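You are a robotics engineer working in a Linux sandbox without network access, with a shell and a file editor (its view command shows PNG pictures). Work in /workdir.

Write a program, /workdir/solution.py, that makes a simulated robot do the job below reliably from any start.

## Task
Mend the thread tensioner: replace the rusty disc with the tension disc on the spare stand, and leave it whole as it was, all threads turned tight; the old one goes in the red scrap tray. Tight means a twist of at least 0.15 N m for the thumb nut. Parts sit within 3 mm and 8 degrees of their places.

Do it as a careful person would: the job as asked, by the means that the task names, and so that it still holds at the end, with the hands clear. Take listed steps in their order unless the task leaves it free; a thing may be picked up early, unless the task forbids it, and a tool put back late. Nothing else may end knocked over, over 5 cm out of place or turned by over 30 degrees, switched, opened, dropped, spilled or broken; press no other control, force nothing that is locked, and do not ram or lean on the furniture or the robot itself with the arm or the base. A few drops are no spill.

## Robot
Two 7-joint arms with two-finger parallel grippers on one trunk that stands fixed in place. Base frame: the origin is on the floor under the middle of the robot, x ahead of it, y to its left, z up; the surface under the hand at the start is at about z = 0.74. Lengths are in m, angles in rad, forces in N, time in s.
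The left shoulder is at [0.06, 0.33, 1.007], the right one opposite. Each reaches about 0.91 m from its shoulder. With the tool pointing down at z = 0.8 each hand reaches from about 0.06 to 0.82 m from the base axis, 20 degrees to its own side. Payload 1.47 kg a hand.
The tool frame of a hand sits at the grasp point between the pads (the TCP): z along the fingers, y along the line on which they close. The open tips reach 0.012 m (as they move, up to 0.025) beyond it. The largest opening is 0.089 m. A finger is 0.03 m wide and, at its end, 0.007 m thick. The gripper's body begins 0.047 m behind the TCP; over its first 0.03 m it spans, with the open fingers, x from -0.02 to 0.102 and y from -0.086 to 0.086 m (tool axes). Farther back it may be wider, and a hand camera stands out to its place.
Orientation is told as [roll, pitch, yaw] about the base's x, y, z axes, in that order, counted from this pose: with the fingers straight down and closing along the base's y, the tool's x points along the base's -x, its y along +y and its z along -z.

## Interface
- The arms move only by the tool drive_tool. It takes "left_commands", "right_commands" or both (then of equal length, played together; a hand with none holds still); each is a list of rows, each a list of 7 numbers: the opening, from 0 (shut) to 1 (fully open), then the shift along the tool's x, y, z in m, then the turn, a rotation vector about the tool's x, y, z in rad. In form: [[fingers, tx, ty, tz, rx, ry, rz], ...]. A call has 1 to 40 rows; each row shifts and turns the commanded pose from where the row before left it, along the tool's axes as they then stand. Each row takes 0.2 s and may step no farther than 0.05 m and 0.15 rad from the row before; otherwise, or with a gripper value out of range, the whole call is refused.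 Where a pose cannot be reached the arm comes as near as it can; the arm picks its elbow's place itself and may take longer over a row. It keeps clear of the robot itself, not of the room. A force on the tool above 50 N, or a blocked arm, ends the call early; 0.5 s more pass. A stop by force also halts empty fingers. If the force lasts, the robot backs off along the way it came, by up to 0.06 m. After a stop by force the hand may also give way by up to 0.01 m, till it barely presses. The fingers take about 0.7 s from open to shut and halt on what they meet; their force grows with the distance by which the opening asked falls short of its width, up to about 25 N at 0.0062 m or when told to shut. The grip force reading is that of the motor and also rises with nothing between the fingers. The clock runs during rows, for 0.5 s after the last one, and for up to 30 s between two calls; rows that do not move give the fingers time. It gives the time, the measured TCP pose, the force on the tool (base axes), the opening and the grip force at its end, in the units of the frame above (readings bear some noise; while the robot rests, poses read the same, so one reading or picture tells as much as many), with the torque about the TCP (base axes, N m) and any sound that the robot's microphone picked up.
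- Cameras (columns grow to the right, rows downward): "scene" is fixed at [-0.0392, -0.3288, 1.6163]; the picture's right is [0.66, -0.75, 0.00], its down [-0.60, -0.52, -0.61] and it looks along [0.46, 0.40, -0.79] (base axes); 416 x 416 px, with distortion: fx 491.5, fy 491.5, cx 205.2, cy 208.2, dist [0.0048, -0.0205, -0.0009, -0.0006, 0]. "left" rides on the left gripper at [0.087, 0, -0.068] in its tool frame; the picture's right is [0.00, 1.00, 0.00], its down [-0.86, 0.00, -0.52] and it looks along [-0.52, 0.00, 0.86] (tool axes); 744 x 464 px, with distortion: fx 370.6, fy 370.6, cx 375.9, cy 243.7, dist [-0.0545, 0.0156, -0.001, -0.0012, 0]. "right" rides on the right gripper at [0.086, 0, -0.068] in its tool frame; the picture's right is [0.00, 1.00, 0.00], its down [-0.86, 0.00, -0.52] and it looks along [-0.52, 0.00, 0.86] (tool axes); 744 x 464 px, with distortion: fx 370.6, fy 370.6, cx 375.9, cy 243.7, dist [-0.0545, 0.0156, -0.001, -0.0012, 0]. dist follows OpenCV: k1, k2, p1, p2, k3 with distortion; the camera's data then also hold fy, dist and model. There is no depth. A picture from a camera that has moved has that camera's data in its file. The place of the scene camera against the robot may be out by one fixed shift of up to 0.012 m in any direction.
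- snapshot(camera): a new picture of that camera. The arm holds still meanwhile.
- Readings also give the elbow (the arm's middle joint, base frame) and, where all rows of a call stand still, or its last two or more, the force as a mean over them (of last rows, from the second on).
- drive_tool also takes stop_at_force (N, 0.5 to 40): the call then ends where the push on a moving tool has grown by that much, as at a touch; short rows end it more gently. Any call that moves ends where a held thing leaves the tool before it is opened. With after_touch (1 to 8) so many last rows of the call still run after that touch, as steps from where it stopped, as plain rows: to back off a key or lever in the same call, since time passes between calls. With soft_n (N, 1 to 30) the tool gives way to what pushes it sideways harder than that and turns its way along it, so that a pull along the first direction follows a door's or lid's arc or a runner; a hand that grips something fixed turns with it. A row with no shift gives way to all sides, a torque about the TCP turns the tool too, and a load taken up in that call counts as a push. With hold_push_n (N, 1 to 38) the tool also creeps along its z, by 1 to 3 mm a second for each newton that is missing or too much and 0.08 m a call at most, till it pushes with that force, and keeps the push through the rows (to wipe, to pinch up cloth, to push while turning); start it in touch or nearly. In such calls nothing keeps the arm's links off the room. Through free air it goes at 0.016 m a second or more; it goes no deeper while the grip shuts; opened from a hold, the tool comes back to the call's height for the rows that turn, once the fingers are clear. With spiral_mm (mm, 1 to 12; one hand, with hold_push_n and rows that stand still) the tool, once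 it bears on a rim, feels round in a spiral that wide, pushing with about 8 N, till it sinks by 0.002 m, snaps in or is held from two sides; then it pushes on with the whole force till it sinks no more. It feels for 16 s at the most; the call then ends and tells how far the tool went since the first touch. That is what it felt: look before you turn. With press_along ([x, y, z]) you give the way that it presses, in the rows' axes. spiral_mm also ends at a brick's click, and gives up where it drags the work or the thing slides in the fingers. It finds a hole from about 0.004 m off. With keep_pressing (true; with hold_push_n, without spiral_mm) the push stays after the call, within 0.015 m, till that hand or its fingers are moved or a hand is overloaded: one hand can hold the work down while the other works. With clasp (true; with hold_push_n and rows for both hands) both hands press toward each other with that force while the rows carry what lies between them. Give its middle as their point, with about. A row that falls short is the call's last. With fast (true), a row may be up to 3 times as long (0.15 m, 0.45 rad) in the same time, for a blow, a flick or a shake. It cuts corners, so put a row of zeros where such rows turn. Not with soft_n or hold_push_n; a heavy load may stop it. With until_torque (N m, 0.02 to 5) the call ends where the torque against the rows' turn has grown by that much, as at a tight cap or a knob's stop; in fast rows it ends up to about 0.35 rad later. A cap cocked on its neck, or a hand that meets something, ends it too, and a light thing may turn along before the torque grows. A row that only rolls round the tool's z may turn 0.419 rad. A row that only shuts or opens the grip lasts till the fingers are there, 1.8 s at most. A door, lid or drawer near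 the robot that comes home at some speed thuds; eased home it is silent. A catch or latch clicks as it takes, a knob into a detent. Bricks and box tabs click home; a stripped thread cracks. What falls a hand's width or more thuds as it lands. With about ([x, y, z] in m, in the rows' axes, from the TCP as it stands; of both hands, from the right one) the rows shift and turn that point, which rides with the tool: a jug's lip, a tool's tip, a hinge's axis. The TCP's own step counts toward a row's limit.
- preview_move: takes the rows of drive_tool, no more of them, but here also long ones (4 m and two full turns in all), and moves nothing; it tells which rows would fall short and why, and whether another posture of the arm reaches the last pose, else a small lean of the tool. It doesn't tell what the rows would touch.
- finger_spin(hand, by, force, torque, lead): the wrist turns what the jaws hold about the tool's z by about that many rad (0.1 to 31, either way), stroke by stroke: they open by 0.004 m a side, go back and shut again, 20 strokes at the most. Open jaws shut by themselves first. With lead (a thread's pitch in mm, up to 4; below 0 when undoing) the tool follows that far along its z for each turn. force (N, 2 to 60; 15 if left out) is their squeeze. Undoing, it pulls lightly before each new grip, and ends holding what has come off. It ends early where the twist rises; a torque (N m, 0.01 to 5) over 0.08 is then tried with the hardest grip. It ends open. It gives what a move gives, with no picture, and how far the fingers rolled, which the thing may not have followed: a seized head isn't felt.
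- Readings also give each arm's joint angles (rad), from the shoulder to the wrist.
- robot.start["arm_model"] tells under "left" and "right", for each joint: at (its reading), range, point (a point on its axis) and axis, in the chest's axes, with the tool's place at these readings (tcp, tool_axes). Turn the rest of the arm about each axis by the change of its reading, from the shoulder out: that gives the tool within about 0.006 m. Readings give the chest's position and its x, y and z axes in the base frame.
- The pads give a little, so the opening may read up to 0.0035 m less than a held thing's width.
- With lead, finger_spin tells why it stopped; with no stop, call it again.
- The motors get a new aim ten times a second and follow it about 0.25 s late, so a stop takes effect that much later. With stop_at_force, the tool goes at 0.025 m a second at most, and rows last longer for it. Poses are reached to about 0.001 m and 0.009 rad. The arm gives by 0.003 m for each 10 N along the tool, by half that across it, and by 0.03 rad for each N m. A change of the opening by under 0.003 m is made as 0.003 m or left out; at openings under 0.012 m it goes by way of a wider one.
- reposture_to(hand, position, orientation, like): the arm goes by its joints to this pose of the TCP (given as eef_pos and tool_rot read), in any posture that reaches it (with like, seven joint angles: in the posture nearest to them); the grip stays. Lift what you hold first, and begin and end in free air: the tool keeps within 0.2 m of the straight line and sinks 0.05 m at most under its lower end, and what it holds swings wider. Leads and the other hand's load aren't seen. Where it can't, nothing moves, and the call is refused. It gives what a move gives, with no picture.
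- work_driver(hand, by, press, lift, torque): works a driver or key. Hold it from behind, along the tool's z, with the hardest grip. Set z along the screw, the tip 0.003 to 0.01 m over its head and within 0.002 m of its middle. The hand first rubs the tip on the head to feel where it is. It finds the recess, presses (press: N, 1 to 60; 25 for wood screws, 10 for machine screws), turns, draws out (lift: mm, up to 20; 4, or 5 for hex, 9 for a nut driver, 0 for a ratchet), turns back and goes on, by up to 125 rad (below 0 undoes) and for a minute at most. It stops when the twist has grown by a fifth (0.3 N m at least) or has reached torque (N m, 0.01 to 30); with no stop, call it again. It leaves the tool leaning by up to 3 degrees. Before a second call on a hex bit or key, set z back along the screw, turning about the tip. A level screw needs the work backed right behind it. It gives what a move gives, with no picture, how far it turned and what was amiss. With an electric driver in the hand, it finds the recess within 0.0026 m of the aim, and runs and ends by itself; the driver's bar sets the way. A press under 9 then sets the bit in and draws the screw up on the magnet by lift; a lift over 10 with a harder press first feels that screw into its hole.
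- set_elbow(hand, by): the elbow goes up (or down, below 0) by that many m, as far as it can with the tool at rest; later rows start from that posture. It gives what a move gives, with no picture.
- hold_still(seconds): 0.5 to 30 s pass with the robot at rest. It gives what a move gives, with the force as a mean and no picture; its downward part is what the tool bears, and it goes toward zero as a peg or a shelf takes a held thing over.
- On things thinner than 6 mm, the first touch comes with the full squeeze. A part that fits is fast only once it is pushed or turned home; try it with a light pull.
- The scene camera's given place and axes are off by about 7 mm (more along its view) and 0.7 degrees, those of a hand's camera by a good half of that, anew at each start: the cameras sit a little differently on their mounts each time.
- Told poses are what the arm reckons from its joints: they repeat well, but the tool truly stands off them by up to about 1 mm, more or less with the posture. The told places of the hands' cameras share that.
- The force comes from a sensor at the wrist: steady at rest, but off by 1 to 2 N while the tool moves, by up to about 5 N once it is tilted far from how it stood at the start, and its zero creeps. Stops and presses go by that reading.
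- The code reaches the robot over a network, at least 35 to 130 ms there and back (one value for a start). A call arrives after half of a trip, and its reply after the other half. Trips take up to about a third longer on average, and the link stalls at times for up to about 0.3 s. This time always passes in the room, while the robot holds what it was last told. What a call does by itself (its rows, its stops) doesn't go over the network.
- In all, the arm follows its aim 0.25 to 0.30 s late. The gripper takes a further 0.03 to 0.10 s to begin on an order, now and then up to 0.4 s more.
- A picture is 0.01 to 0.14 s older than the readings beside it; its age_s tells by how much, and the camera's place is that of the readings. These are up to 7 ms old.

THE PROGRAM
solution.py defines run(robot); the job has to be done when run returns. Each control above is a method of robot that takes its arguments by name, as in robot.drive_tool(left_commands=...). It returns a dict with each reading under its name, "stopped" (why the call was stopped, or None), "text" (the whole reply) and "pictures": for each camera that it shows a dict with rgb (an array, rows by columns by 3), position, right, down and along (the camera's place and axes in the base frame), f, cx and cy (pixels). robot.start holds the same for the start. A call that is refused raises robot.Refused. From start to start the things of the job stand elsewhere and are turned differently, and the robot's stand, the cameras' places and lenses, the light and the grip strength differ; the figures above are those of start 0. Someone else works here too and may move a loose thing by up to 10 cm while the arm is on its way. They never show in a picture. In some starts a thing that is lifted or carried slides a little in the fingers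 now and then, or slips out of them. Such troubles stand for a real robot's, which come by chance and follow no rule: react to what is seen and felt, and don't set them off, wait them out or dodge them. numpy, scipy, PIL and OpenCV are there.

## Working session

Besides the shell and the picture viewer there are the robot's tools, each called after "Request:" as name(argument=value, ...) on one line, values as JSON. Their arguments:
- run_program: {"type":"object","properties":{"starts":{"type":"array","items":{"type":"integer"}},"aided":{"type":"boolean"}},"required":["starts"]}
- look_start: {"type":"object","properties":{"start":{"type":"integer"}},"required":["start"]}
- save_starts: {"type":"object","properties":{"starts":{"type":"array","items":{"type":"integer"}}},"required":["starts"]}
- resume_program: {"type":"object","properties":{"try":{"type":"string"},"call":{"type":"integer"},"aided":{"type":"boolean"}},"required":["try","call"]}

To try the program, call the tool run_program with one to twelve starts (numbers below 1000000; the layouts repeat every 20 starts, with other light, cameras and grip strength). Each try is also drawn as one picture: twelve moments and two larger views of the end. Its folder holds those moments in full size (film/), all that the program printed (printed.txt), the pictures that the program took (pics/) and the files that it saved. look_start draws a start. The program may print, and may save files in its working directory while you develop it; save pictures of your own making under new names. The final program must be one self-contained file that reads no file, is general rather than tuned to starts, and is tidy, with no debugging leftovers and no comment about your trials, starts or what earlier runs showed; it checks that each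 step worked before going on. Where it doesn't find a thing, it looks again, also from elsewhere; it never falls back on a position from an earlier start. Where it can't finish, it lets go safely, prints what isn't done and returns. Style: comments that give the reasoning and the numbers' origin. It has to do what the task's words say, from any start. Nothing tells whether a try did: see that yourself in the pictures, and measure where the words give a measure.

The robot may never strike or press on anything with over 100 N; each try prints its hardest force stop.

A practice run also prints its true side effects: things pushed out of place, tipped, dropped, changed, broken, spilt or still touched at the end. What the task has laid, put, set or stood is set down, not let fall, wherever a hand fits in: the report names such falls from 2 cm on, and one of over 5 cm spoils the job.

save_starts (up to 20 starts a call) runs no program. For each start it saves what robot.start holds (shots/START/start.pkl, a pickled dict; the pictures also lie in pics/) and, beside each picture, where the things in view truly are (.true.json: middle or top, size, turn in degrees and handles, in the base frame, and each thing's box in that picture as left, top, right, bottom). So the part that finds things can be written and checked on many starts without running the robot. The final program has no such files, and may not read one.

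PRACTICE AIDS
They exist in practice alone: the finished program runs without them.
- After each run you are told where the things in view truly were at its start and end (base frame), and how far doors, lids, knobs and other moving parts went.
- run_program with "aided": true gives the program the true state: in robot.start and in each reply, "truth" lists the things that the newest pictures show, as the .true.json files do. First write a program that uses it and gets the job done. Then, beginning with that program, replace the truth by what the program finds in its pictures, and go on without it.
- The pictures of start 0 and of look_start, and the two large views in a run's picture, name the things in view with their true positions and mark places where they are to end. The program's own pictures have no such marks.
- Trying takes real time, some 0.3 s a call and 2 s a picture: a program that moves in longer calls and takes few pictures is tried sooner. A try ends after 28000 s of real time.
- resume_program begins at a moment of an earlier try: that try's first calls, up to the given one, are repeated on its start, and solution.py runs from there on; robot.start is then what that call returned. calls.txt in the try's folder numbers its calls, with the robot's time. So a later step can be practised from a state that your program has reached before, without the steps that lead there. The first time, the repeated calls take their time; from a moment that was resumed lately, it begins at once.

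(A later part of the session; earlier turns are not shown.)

View /workdir/pics/scene0.png

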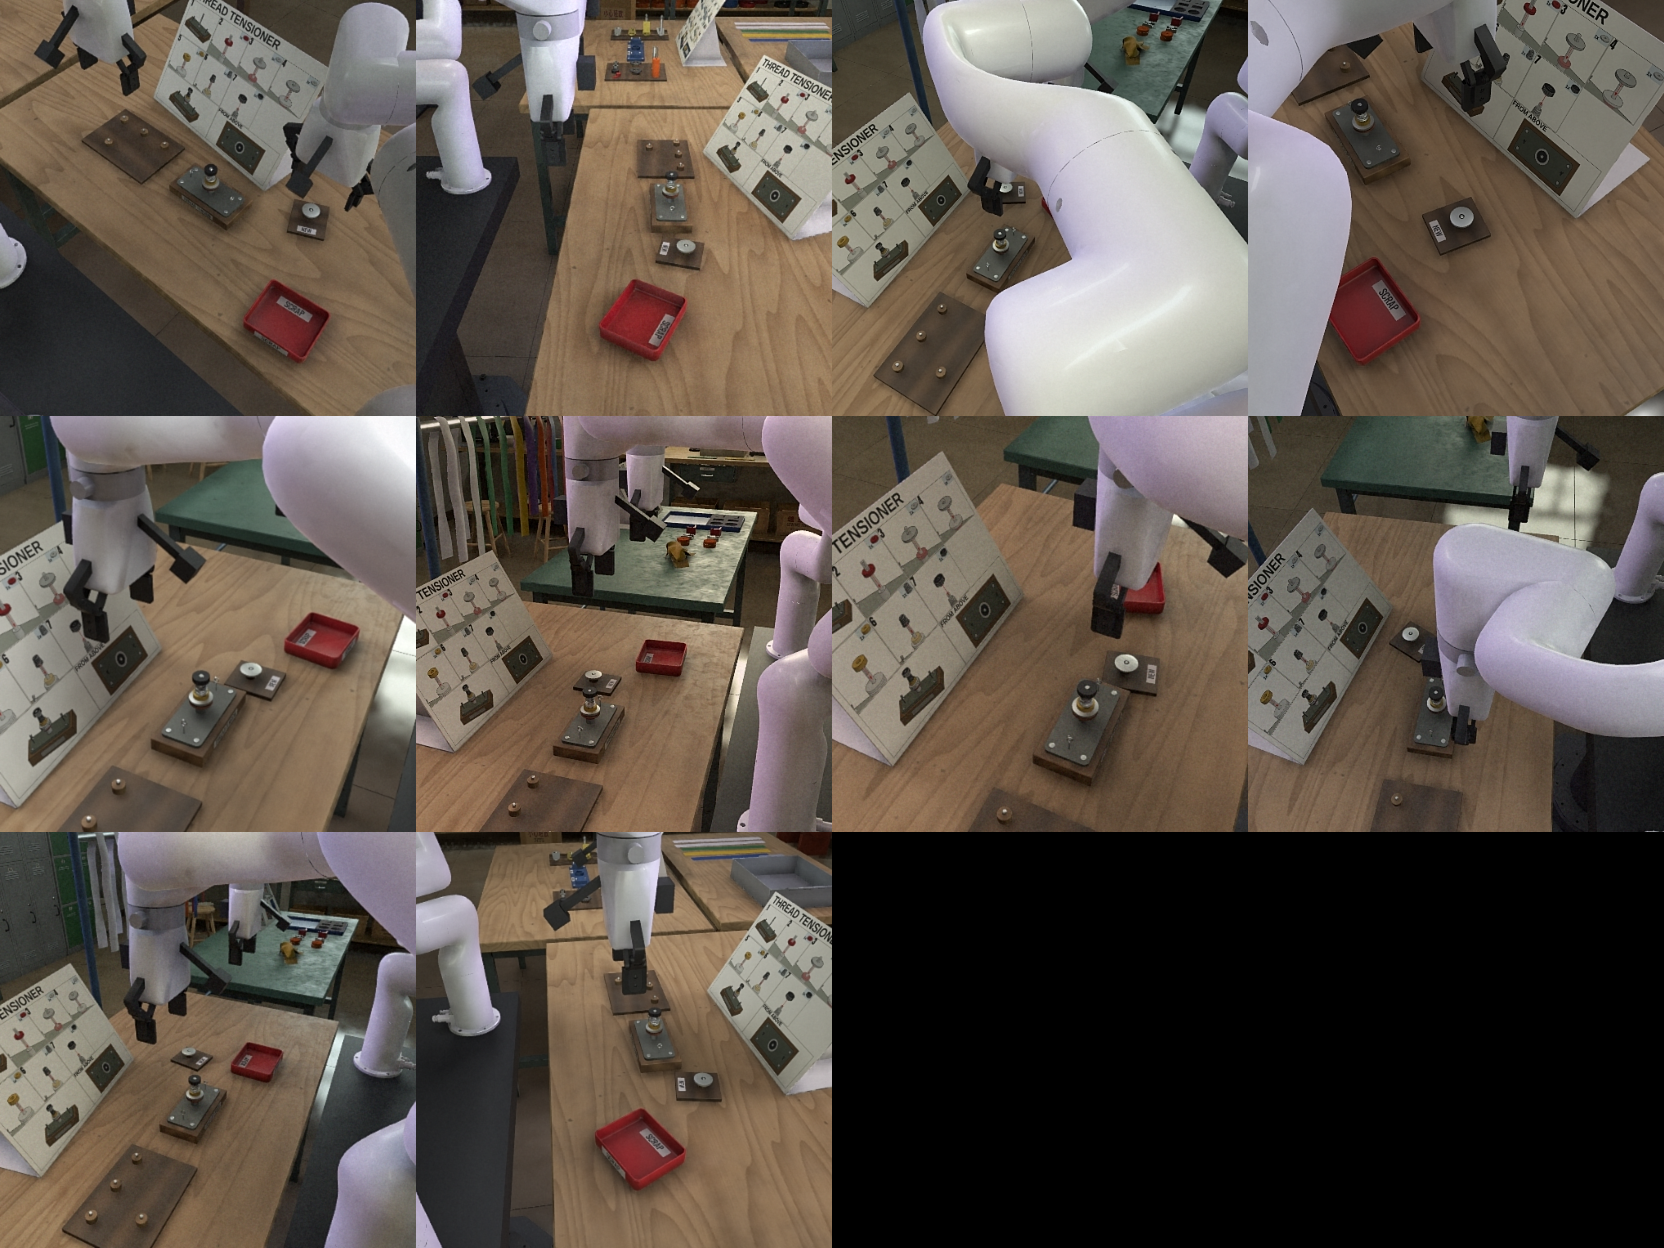

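View /workdir/pics/scene1.png

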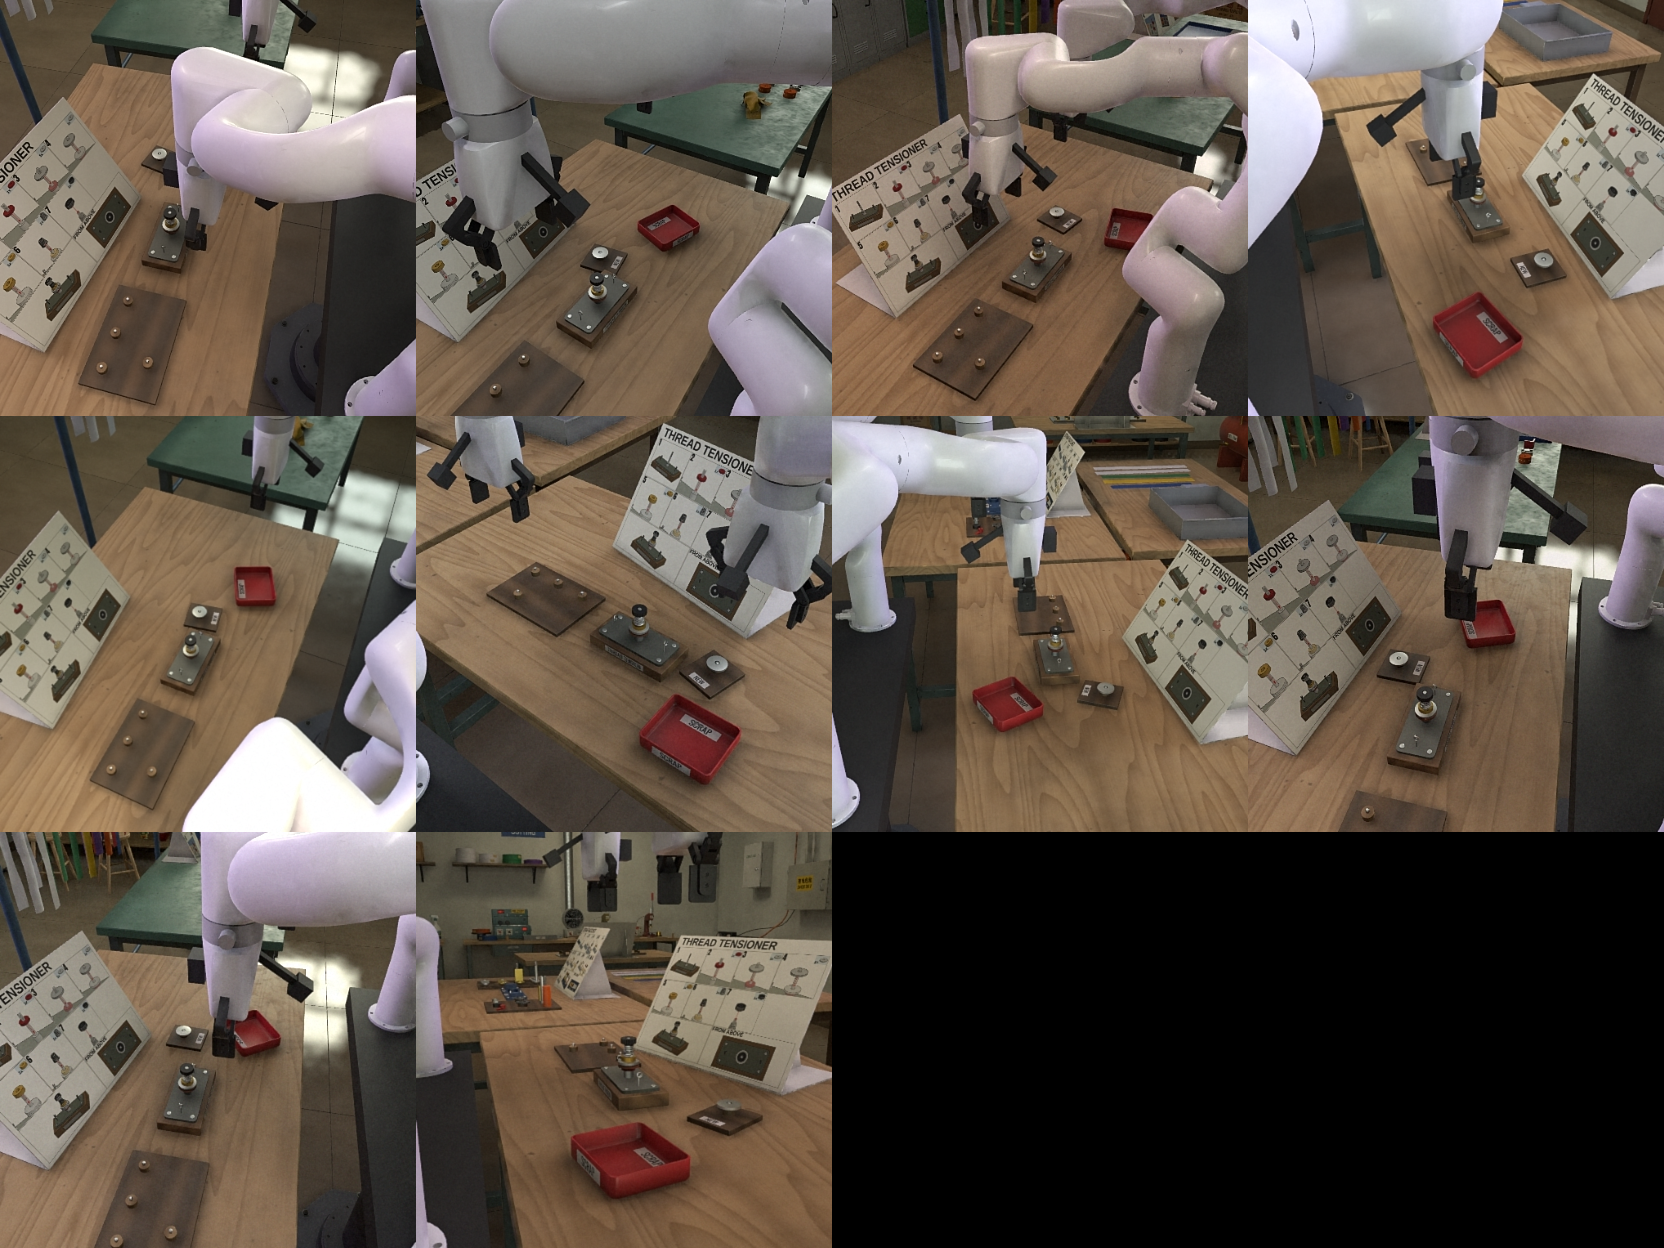

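```bash
cd /workdir; python3 -c "
import cv2,numpy as np
for c in ['left','right']:
  ims=[cv2.resize(cv2.imread(f'shots/{s}/pics/000_{c}.png'),None,fx=.55,fy=.55,interpolation=cv2.INTER_AREA) for s in range(20)]
  cv2.imwrite(f'pics/{c}_all.png',np.vstack([np.hstack(ims[i*4:i*4+4]) for i in range(5)]))
"
```

```text
(no output)
```

View /workdir/pics/left_all.png

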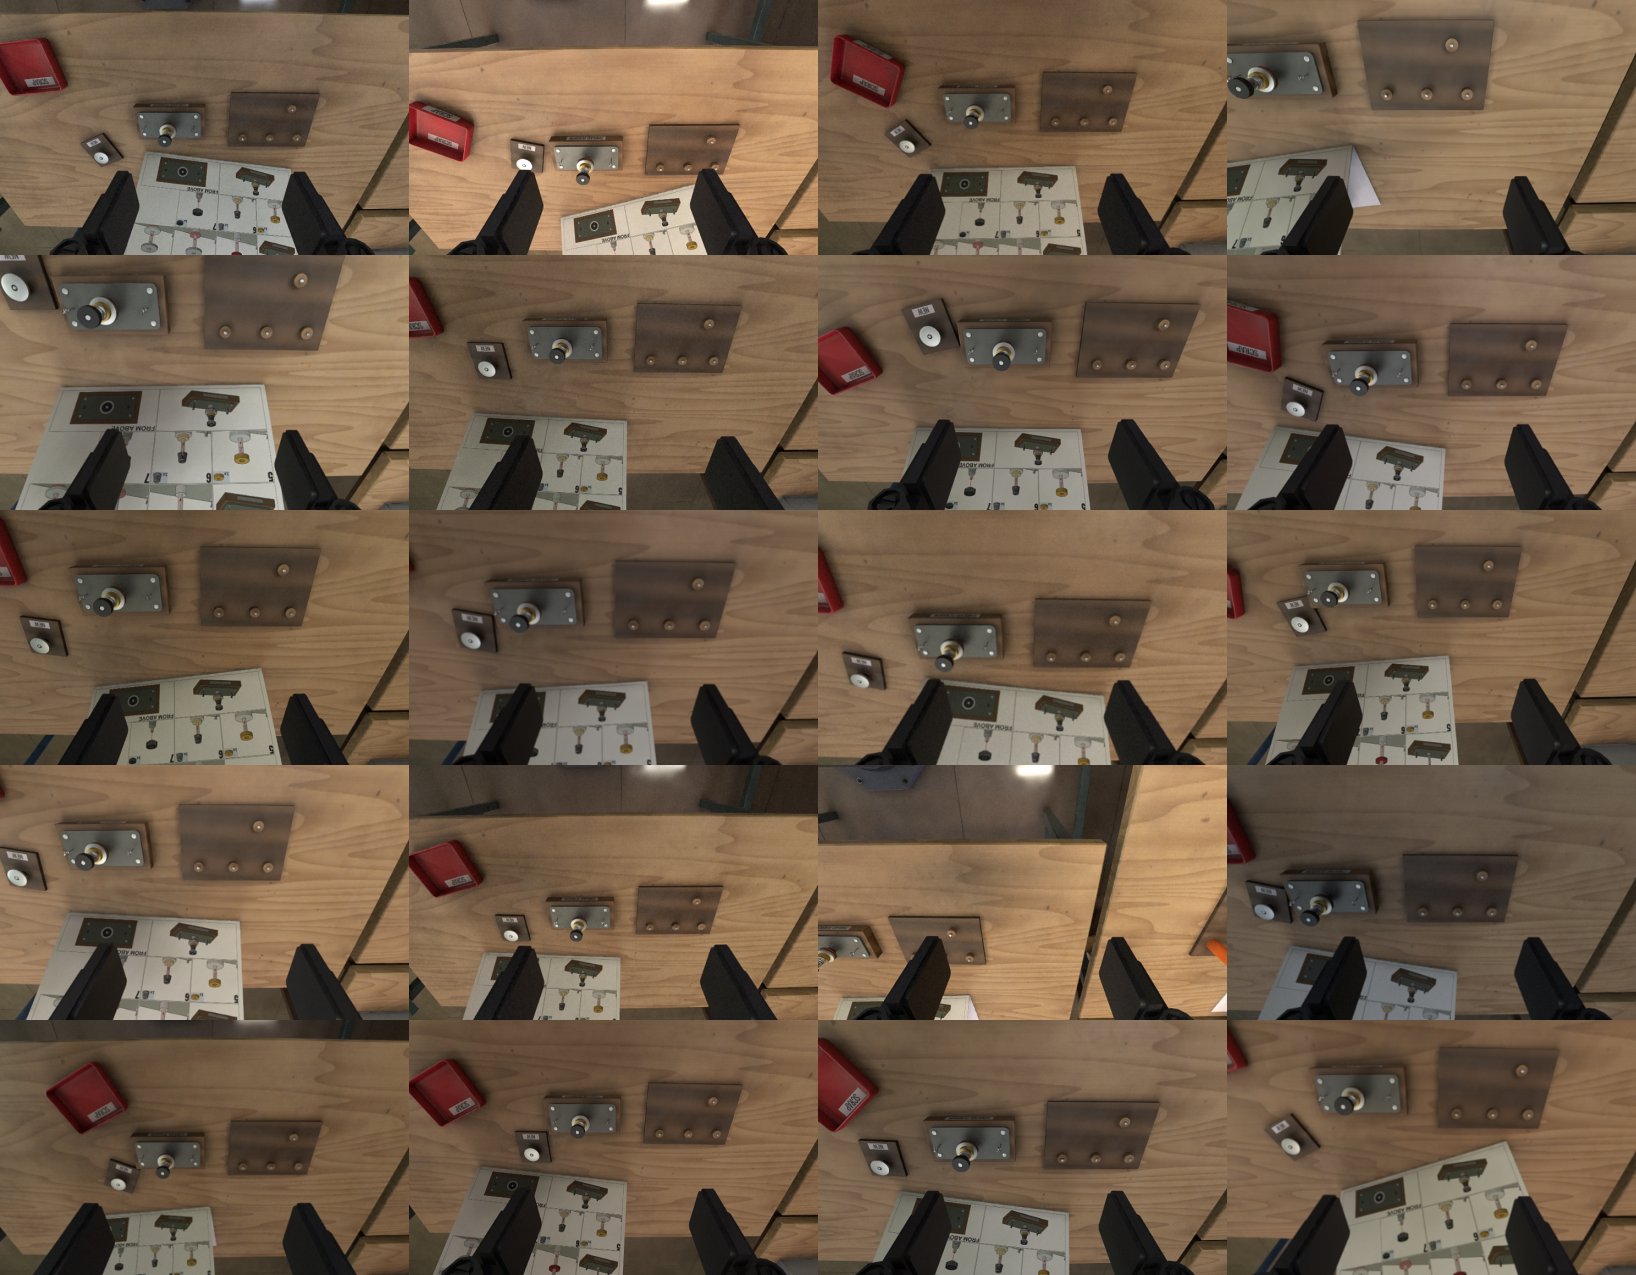

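```bash
cd /workdir; cat > t1.py <<'E'
import pickle, numpy as np
from scipy.spatial.transform import Rotation as Ro
np.set_printoptions(precision=4,suppress=True,linewidth=200)
R0=np.diag([-1.,1,-1])
for s in range(20):
    st=pickle.load(open(f'shots/{s}/start.pkl','rb'))
    for h in ['left','right']:
        R=Ro.from_euler('xyz',st[h+'_tool_rot']).as_matrix()@R0
        p=st['pictures'][h]
        print(s,h[0],R.T@(p['position']-st[h+'_eef_pos']),R.T@p['along'],p['f'],p['cx'],p['cy'],p['dist'][:2],p['rgb'].shape[:2], np.round(st[h+'_joint angles'],1) if h=='left' else '')
E
python3 t1.py
```

```text
0 l [ 0.0867 -0.0003 -0.0671] [-0.5172 -0.0002  0.8559] 370.6 375.9 243.7 [-0.0545  0.0156] (464, 744) [ 0.9 -0.6 -0.3  2.1 -0.2  1.6 -2.5]
0 r [ 0.0873 -0.0004 -0.0677] [-0.5168 -0.0013  0.8561] 370.6 375.9 243.7 [-0.0545  0.0156] (464, 744) 
1 l [ 0.0868 -0.0004 -0.067 ] [-0.5168  0.0014  0.8562] 370.6 375.9 243.7 [-0.0545  0.0156] (464, 744) [ 1.4 -0.9 -0.7  2.2 -0.6  1.7 -2.3]
1 r [ 0.0875 -0.0003 -0.0674] [-0.5164 -0.0013  0.8563] 370.6 375.9 243.7 [-0.0545  0.0156] (464, 744) 
2 l [ 0.0867 -0.0002 -0.067 ] [-0.5151 -0.0021  0.8572] 370.6 375.9 243.7 [-0.0545  0.0156] (464, 744) [ 1.1 -0.7 -0.4  2.1 -0.3  1.7 -2.4]
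2 r [ 0.0875 -0.0004 -0.0676] [-0.5154 -0.0015  0.857 ] 370.6 375.9 243.7 [-0.0545  0.0156] (464, 744) 
3 l [ 0.0867 -0.0003 -0.0671] [-0.5174  0.0025  0.8558] 370.6 375.9 243.7 [-0.0545  0.0156] (464, 744) [-0.7 -0.3  0.3  2.1  0.1  1.3  2.7]
3 r [ 0.0877 -0.0001 -0.068 ] [-0.5171  0.0011  0.8559] 370.6 375.9 243.7 [-0.0545  0.0156] (464, 744) 
4 l [ 0.0864 -0.0006 -0.0669] [-0.5183  0.0011  0.8552] 370.6 375.9 243.7 [-0.0545  0.0156] (464, 744) [ 1.6 -0.4 -1.3  1.9 -0.4  1.4 -2.7]
4 r [ 0.0874 -0.0005 -0.0676] [-0.5178  0.0014  0.8555] 370.6 375.9 243.7 [-0.0545  0.0156] (464, 744) 
5 l [ 0.0865  0.     -0.067 ] [-0.5176  0.0009  0.8556] 370.6 375.9 243.7 [-0.0545  0.0156] (464, 744) [ 0.7 -0.6 -0.3  2.1 -0.2  1.6 -2.8]
5 r [ 0.0875  0.     -0.0678] [-0.5173  0.0009  0.8559] 370.6 375.9 243.7 [-0.0545  0.0156] (464, 744) 
6 l [ 0.087  -0.0002 -0.0668] [-0.5189  0.0002  0.8548] 370.6 375.9 243.7 [-0.0545  0.0156] (464, 744) [ 1.4 -0.8 -0.8  2.2 -0.6  1.6 -2.3]
6 r [ 0.087  -0.0004 -0.0678] [-0.5182  0.0003  0.8553] 370.6 375.9 243.7 [-0.0545  0.0156] (464, 744) 
7 l [ 0.0867 -0.0003 -0.0673] [-0.5165  0.0012  0.8563] 370.6 375.9 243.7 [-0.0545  0.0156] (464, 744) [ 0.6 -0.4 -0.3  2.2 -0.1  1.3 -2.7]
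7 r [ 0.087  -0.0001 -0.0674] [-0.5171 -0.0001  0.8559] 370.6 375.9 243.7 [-0.0545  0.0156] (464, 744) 
8 l [ 0.0867 -0.0004 -0.0671] [-0.5166  0.0006  0.8563] 370.6 375.9 243.7 [-0.0545  0.0156] (464, 744) [ 0.7 -0.4 -0.3  2.1 -0.1  1.4 -2.7]
8 r [ 0.0874 -0.0002 -0.0678] [-0.5166 -0.0004  0.8562] 370.6 375.9 243.7 [-0.0545  0.0156] (464, 744) 
9 l [ 0.0867 -0.0003 -0.067 ] [-0.5174 -0.0017  0.8557] 370.6 375.9 243.7 [-0.0545  0.0156] (464, 744) [ 0.9 -0.5 -0.7  2.2 -0.3  1.4 -2.8]
9 r [ 0.0879 -0.0004 -0.0678] [-0.5177  0.      0.8556] 370.6 375.9 243.7 [-0.0545  0.0156] (464, 744) 
10 l [ 0.087  -0.0001 -0.067 ] [-0.5166 -0.0012  0.8563] 370.6 375.9 243.7 [-0.0545  0.0156] (464, 744) [ 0.7 -0.3 -0.3  2.2 -0.1  1.3 -2.7]
10 r [ 0.0876 -0.0004 -0.0674] [-0.5165  0.0001  0.8563] 370.6 375.9 243.7 [-0.0545  0.0156] (464, 744) 
11 l [ 0.0864 -0.0007 -0.0671] [-0.5188  0.0009  0.8549] 370.6 375.9 243.7 [-0.0545  0.0156] (464, 744) [-1.  -0.5  0.6  2.   0.3  1.6  2.7]
11 r [ 0.0876 -0.0003 -0.0679] [-0.5189  0.      0.8549] 370.6 375.9 243.7 [-0.0545  0.0156] (464, 744) 
12 l [ 0.0868 -0.0002 -0.067 ] [-0.5175 -0.001   0.8557] 370.6 375.9 243.7 [-0.0545  0.0156] (464, 744) [-1.1 -0.7  0.7  2.1  0.4  1.6  2.6]
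12 r [ 0.0875 -0.0003 -0.0676] [-0.5175 -0.0001  0.8557] 370.6 375.9 243.7 [-0.0545  0.0156] (464, 744) 
13 l [ 0.0867 -0.0004 -0.0672] [-0.5146  0.0002  0.8574] 370.6 375.9 243.7 [-0.0545  0.0156] (464, 744) [ 1.1 -0.5 -0.4  2.  -0.2  1.6 -2.4]
13 r [ 0.0876 -0.0002 -0.0677] [-0.5159 -0.0007  0.8566] 370.6 375.9 243.7 [-0.0545  0.0156] (464, 744) 
14 l [ 0.0869 -0.0001 -0.067 ] [-0.5175  0.0006  0.8557] 370.6 375.9 243.7 [-0.0545  0.0156] (464, 744) [-1.4 -0.3  0.3  2.1  0.1  1.3  2.1]
14 r [ 0.0873 -0.0004 -0.0677] [-0.5175  0.001   0.8557] 370.6 375.9 243.7 [-0.0545  0.0156] (464, 744) 
15 l [ 0.0866 -0.0002 -0.067 ] [-0.5178 -0.0002  0.8555] 370.6 375.9 243.7 [-0.0545  0.0156] (464, 744) [-0.7 -0.4  0.4  2.2  0.1  1.3  2.8]
15 r [ 0.0875 -0.0004 -0.0677] [-0.5182 -0.0003  0.8553] 370.6 375.9 243.7 [-0.0545  0.0156] (464, 744) 
16 l [ 0.0866 -0.0002 -0.0672] [-0.5181 -0.0012  0.8554] 370.6 375.9 243.7 [-0.0545  0.0156] (464, 744) [ 1.1 -0.4 -0.4  2.  -0.2  1.6 -2.4]
16 r [ 0.0873 -0.0003 -0.0678] [-0.5181 -0.0009  0.8553] 370.6 375.9 243.7 [-0.0545  0.0156] (464, 744) 
17 l [ 0.0867 -0.0001 -0.0671] [-0.5174 -0.0001  0.8557] 370.6 375.9 243.7 [-0.0545  0.0156] (464, 744) [ 1.2 -0.6 -0.5  2.  -0.3  1.7 -2.4]
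17 r [ 0.0875 -0.0004 -0.0677] [-0.5171  0.0002  0.8559] 370.6 375.9 243.7 [-0.0545  0.0156] (464, 744) 
18 l [ 0.0866 -0.0002 -0.0671] [-0.5178 -0.0003  0.8555] 370.6 375.9 243.7 [-0.0545  0.0156] (464, 744) [ 0.7 -0.2 -0.2  2.1 -0.1  1.3 -2.7]
18 r [ 0.0875 -0.0005 -0.0674] [-0.5166 -0.      0.8562] 370.6 375.9 243.7 [-0.0545  0.0156] (464, 744) 
19 l [ 0.0867 -0.0004 -0.0669] [-0.5182  0.0008  0.8553] 370.6 375.9 243.7 [-0.0545  0.0156] (464, 744) [ 0.7 -0.3 -0.3  2.1 -0.1  1.4 -2.7]
19 r [ 0.0873 -0.0002 -0.068 ] [-0.5159  0.001   0.8568] 370.6 375.9 243.7 [-0.0545  0.0156] (464, 744) 
```

```bash
cd /workdir; cat > solution.py <<'E'
import numpy as np, cv2, pickle
from scipy.spatial.transform import Rotation as Ro
R0=np.diag([-1.,1,-1])
def rot(r,p,y): return Ro.from_euler('xyz',[r,p,y]).as_matrix()@R0
class Arm:
    def __init__(s,robot,h):
        s.robot=robot;s.h=h;s.r=robot.start;s.g=1.0
    @property
    def p(s): return np.array(s.r[s.h+'_eef_pos'])
    @property
    def R(s): return rot(*s.r[s.h+'_tool_rot'])
    def go(s,p,R=None,g=None,step=0.04,**kw):
        p0,Rc=s.p,s.R
        R=Rc if R is None else R
        if g is not None: s.g=g
        rv=Ro.from_matrix(Rc.T@R).as_rotvec()
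        d=np.array(p)-p0
        n=max(1,int(np.ceil(max(np.linalg.norm(d)/step,np.linalg.norm(rv)/0.14))))
        rows=[]
        for i in range(n):
            rows.append([s.g,*(Rc.T@d/n),*(rv/n)])
            Rc=Rc@Ro.from_rotvec(rv/n).as_matrix()
        rows.append([s.g,0,0,0,0,0,0])
        s.r=s.robot.drive_tool(**{s.h+'_commands':[[float(x) for x in r] for r in rows]},**kw)
        print('go',np.round(p,4),s.p,s.r[s.h+'_tool_rot'],s.r['stopped'],s.r[s.h+'_joint angles'],list(s.r['pictures']))
        return s.r
    def snap(s):
        r=s.robot.snapshot(camera=s.h)
        return r
def run(robot):
    L=Arm(robot,'left')
    print(robot.start['truth'][:2])
    Rr=Arm(robot,'right')
    Rr.go([0.3,-0.45,1.05])
    P=np.array([0.48,0.11,0.842])
    L.go([0.40,0.2,1.10],rot(0,-0.6,0)); r=L.snap(); print(r['text']); print(r.keys())
    L.go(P+[0,0,0.10],rot(0,0,0)); L.snap()
    L.go(P+[0,0,0.03],rot(0,0,0)); L.snap()
    L.go(P+[-0.06,0,0.0],rot(0,-0.5,0)); L.snap()
    L.go(P+[-0.06,0,0.06],rot(0,0,0))
    L.go([0.51,0.36,0.88],rot(0,0,0)); L.snap()
    L.go([0.51,0.36,0.80],rot(0,0,0)); L.snap()
    L.go([0.45,0.36,0.80],rot(0,-0.5,0)); L.snap()
    L.go([0.45,0.36,0.92],rot(0,0,0))
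    L.go([0.56,-0.088,0.92],rot(0,0,0)); L.snap()
    L.go([0.584,-0.088,0.80],rot(0,0,0)); L.snap()
    L.go([0.53,-0.088,0.80],rot(0,-0.5,0)); L.snap()
    L.go([0.50,-0.088,0.95],rot(0,0,0))
E
```

```text
(no output)
```

Request:
run_program(starts=[0], aided=true)

```text
start 0: the program ran to its end; ended at 28 s after 24 calls; force stops 0; side effects: none; picture: runs/002_start0/film.png
truly, at the start (base frame, m): tension disc middle [0.584, -0.088, 0.764], turned -65.0 degrees; tension disc middle [0.48, 0.11, 0.798], turned -90.0 degrees; brass collar middle [0.48, 0.11, 0.805], turned -90.0 degrees; cone spring middle [0.48, 0.11, 0.819], turned -90.0 degrees; thumb nut middle [0.48, 0.11, 0.835], turned -90.0 degrees; rusty disc middle [0.48, 0.11, 0.792], turned -90.0 degrees; red scrap tray top [0.345, -0.193, 0.744], turned -85.0 degrees; scrap tray middle [0.345, -0.193, 0.755], turned -85.0 degrees; spare stand middle [0.575, -0.092, 0.754], turned -65.0 degrees; peg board middle [0.48, 0.36, 0.754], turned -90.0 degrees
truly, at the end (base frame, m): tension disc middle [0.584, -0.088, 0.764], turned -65.0 degrees; tension disc middle [0.48, 0.11, 0.798], turned -90.0 degrees; brass collar middle [0.48, 0.11, 0.805], turned -90.0 degrees; cone spring middle [0.48, 0.11, 0.819], turned -90.0 degrees; thumb nut middle [0.48, 0.11, 0.835], turned -90.0 degrees; rusty disc middle [0.48, 0.11, 0.792], turned -90.0 degrees; red scrap tray top [0.345, -0.193, 0.744], turned -85.0 degrees; spare stand middle [0.575, -0.092, 0.754], turned -65.0 degrees; scrap tray middle [0.345, -0.193, 0.755], turned -85.0 degrees; leaflet middle [0.701, 0.223, 0.873], turned -99.0 degrees
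[{'name': 'tension disc', 'centre': [0.584, -0.088, 0.764], 'size': [0.038, 0.038, 0.006], 'yaw': -65.0, 'tilt': 0, 'foot_top_z': [0.761, 0.767]}, {'name': 'tension disc', 'centre': [0.48, 0.11, 0.798], 'size': [0.038, 0.038, 0.006], 'yaw': -90.0, 'tilt': 0, 'foot_top_z': [0.795, 0.801]}]
go [ 0.3  -0.45  1.05] [ 0.2996 -0.4492  1.05  ] [0.002, -0.002, 0.0] None [0.867, -1.204, -0.695, 2.351, -0.667, 1.831, -2.763] []
go [0.4 0.2 1.1] [0.3997 0.2003 1.0998] [0.002, -0.595, 0.003] None [0.77, -0.827, -0.18, 2.522, -0.56, 0.997, -2.32] []
taken
dict_keys(['stopped', 'text', 'taken', 'truth', 'pictures'])
go [0.48  0.11  0.942] [0.4809 0.1094 0.9423] [0.002, -0.004, 0.0] None [0.935, 0.047, -0.457, 2.065, 0.019, 1.031, -2.674] []
go [0.48  0.11  0.872] [0.4792 0.1099 0.8724] [0.002, -0.005, 0.0] None [0.909, 0.145, -0.435, 2.171, 0.077, 0.836, -2.714] []
go [0.42  0.11  0.842] [0.4207 0.1099 0.8424] [-0.005, -0.496, 0.0] None [0.887, -0.084, -0.351, 2.642, -1.108, 0.3, -1.583] []
go [0.42  0.11  0.902] [0.4195 0.1101 0.9019] [-0.002, -0.004, 0.002] None [1.051, -0.089, -0.494, 2.328, -0.054, 0.89, -2.548] []
go [0.51 0.36 0.88] [0.511  0.3599 0.88  ] [0.002, 0.005, 0.0] None [1.744, -0.279, -1.765, 2.227, -0.356, 0.897, -2.943] []
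go [0.51 0.36 0.8 ] [0.5099 0.3604 0.7997] [-0.002, -0.002, -0.002] None [1.976, -0.483, -2.037, 2.276, -0.656, 0.745, -2.74] []
go [0.45 0.36 0.8 ] [0.4499 0.3599 0.8009] [0.0, -0.501, -0.002] None [2.276, -0.028, -2.452, 2.902, -0.251, -0.284, -3.067] []
go [0.45 0.36 0.92] [0.4497 0.3596 0.8054] [0.003, -0.48, -0.002] None [2.22, 0.005, -2.457, 2.876, -0.51, -0.225, -2.854] []
go [ 0.56  -0.088  0.92 ] [ 0.5573 -0.0816  0.9187] [-0.044, -0.033, 0.002] None [3.081, -1.222, -1.588, 1.272, -1.248, 1.602, -1.92] []
go [ 0.584 -0.088  0.8  ] [ 0.5573 -0.0816  0.9187] [-0.044, -0.033, 0.002] None [3.081, -1.222, -1.588, 1.272, -1.248, 1.602, -1.92] []
go [ 0.53  -0.088  0.8  ] [ 0.53   -0.0877  0.7997] [0.002, -0.502, -0.002] None [3.0, -1.182, -1.833, 1.799, -1.758, 1.279, -1.429] []
go [ 0.5   -0.088  0.95 ] [ 0.4992 -0.0859  0.9499] [-0.005, -0.005, -0.002] None [3.058, -1.108, -1.583, 1.384, -1.115, 1.637, -1.827] []
```

```bash
cd /workdir/runs/002_start0; ls . pics; cat calls.txt | cut -c1-250; python3 -c "
import cv2,numpy as np,glob
f=sorted(glob.glob('pics/*left.png'));print(f)
ims=[cv2.imread(x) for x in f[-10:]]
cv2.imwrite('../../pics/a.png',np.vstack([np.hstack(ims[i*2:i*2+2]) for i in range(2)]))
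cv2.imwrite('../../pics/b.png',np.vstack([np.hstack(ims[i*2:i*2+2]) for i in range(2,5)]))
"
```

```text
.:
calls.txt
film
film.png
pics
printed.txt
solution.py

pics:
000_left.json
000_left.png
000_right.json
000_right.png
000_scene.json
000_scene.png
003_left.json
003_left.png
006_left.json
006_left.png
008_left.json
008_left.png
010_left.json
010_left.png
014_left.json
014_left.png
016_left.json
016_left.png
018_left.json
018_left.png
022_left.json
022_left.png
024_left.json
024_left.png
026_left.json
026_left.png
1 2.7 s drive_tool
2 4.5 s drive_tool
3 4.6 s snapshot
4 6.4 s drive_tool
5 6.4 s snapshot
6 7.6 s drive_tool
7 7.7 s snapshot
8 9.2 s drive_tool
9 9.3 s snapshot
10 10.9 s drive_tool
11 13.5 s drive_tool
12 13.6 s snapshot
13 15.0 s drive_tool
14 15.0 s snapshot
15 16.7 s drive_tool
16 16.8 s snapshot
17 17.7 s drive_tool
18 23.0 s drive_tool
19 23.0 s snapshot
20 23.8 s drive_tool
21 23.9 s snapshot
22 25.4 s drive_tool
23 25.5 s snapshot
24 27.5 s drive_tool
['pics/000_left.png', 'pics/003_left.png', 'pics/006_left.png', 'pics/008_left.png', 'pics/010_left.png', 'pics/014_left.png', 'pics/016_left.png', 'pics/018_left.png', 'pics/022_left.png', 'pics/024_left.png', 'pics/026_left.png']
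```

View /workdir/pics/a.png

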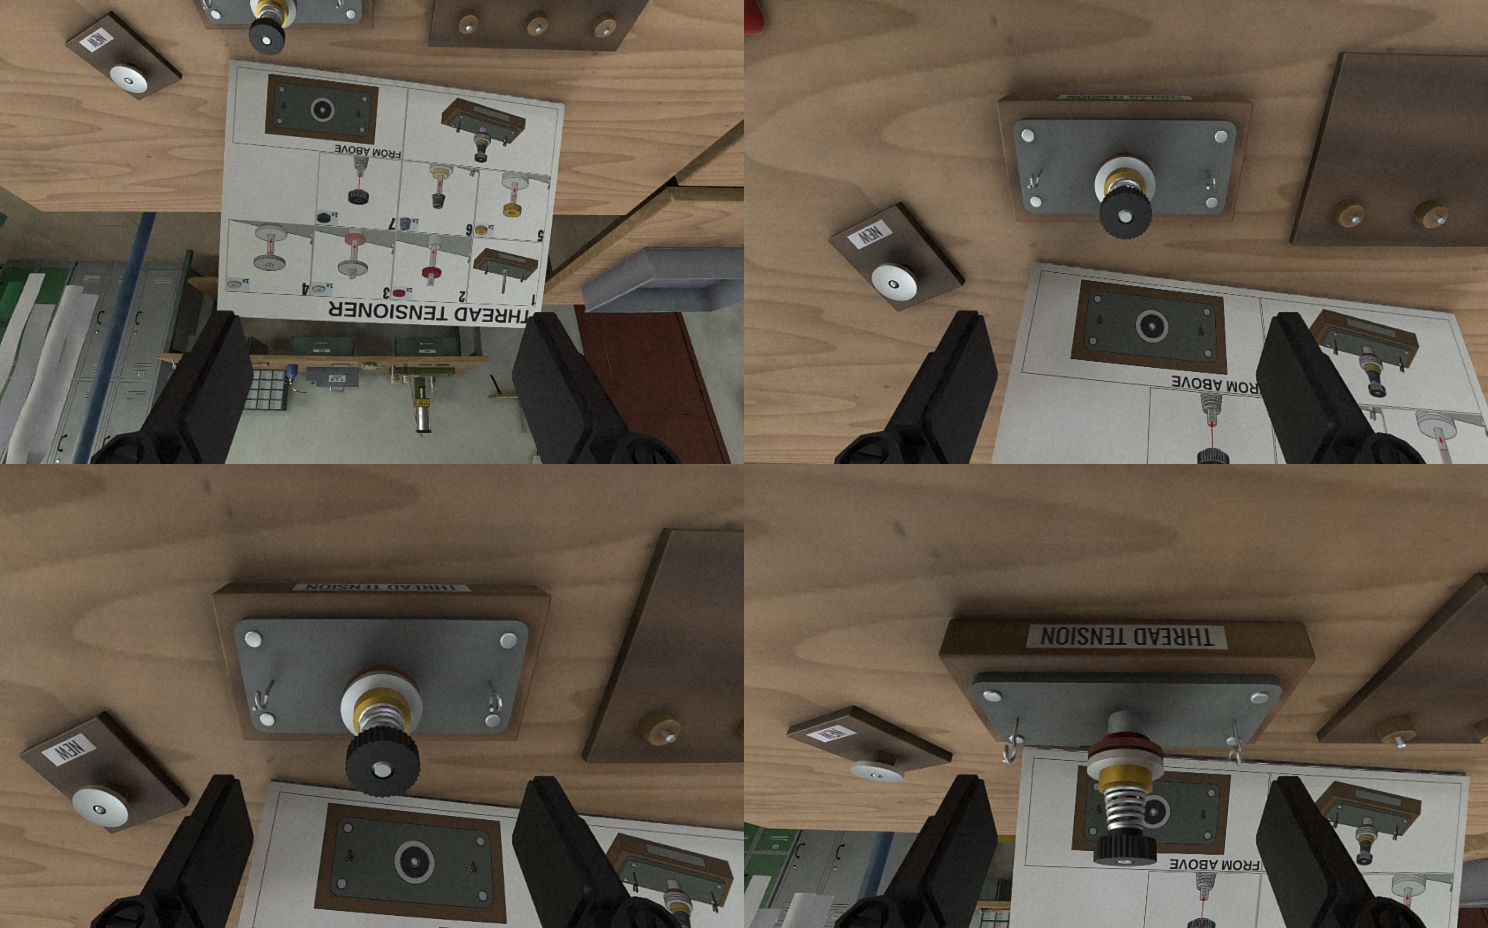

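View /workdir/pics/b.png

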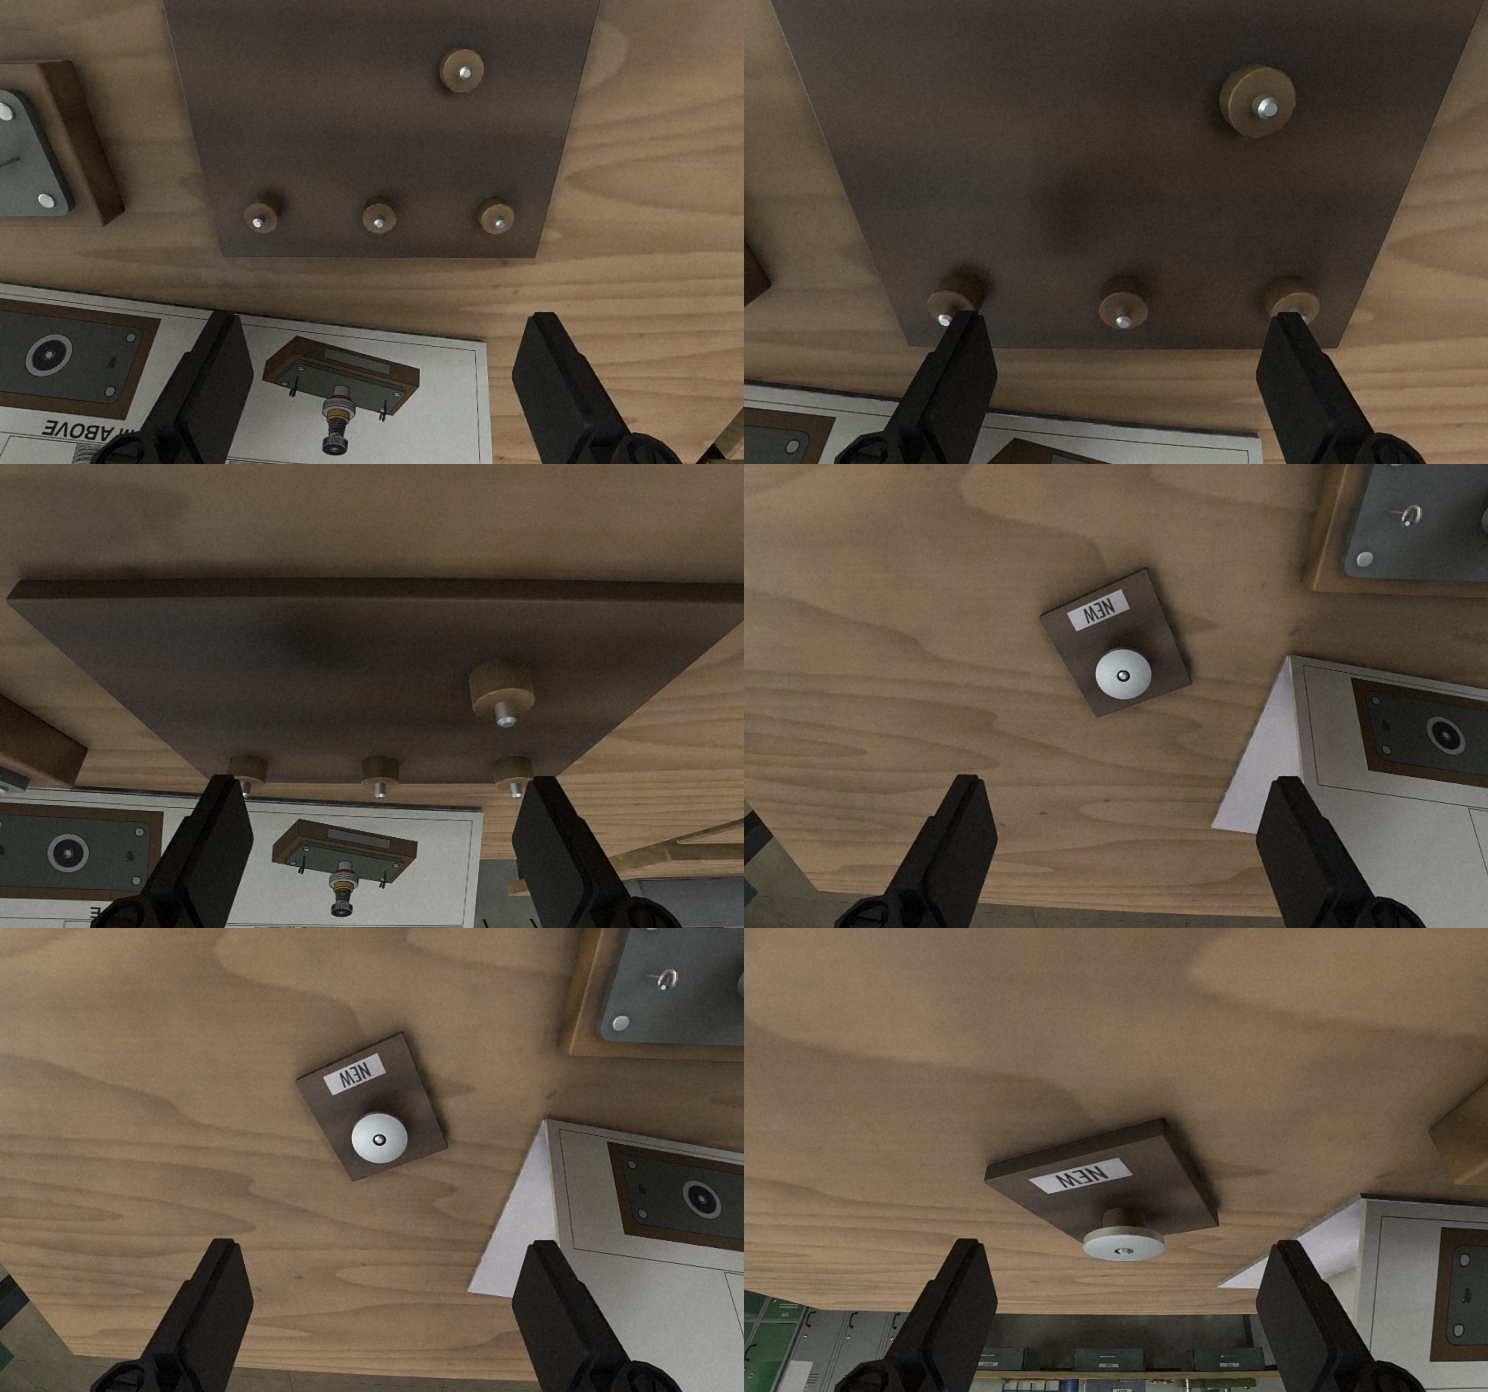

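```bash
cd /workdir/runs/002_start0; python3 -c "
import cv2,numpy as np,glob
def crop(f,x,y,w,h,k): return cv2.resize(cv2.imread('pics/'+f+'_left.png')[y:y+h,x:x+w],None,fx=k,fy=k,interpolation=cv2.INTER_CUBIC)
a=np.hstack([crop('010',320,230,120,180,4),crop('008',320,180,120,180,4),crop('018',445,150,120,180,4)])
b=np.hstack([crop('026',320,260,120,90,4),crop('024',320,165,120,90,4),crop('016',455,55,120,90,4)])
cv2.imwrite('../../pics/a.png',np.vstack([a,b]))
c=crop('003',210,50,360,280,3)[::-1,::-1]
cv2.imwrite('../../pics/b.png',c)
"
```

```text
(no output)
```

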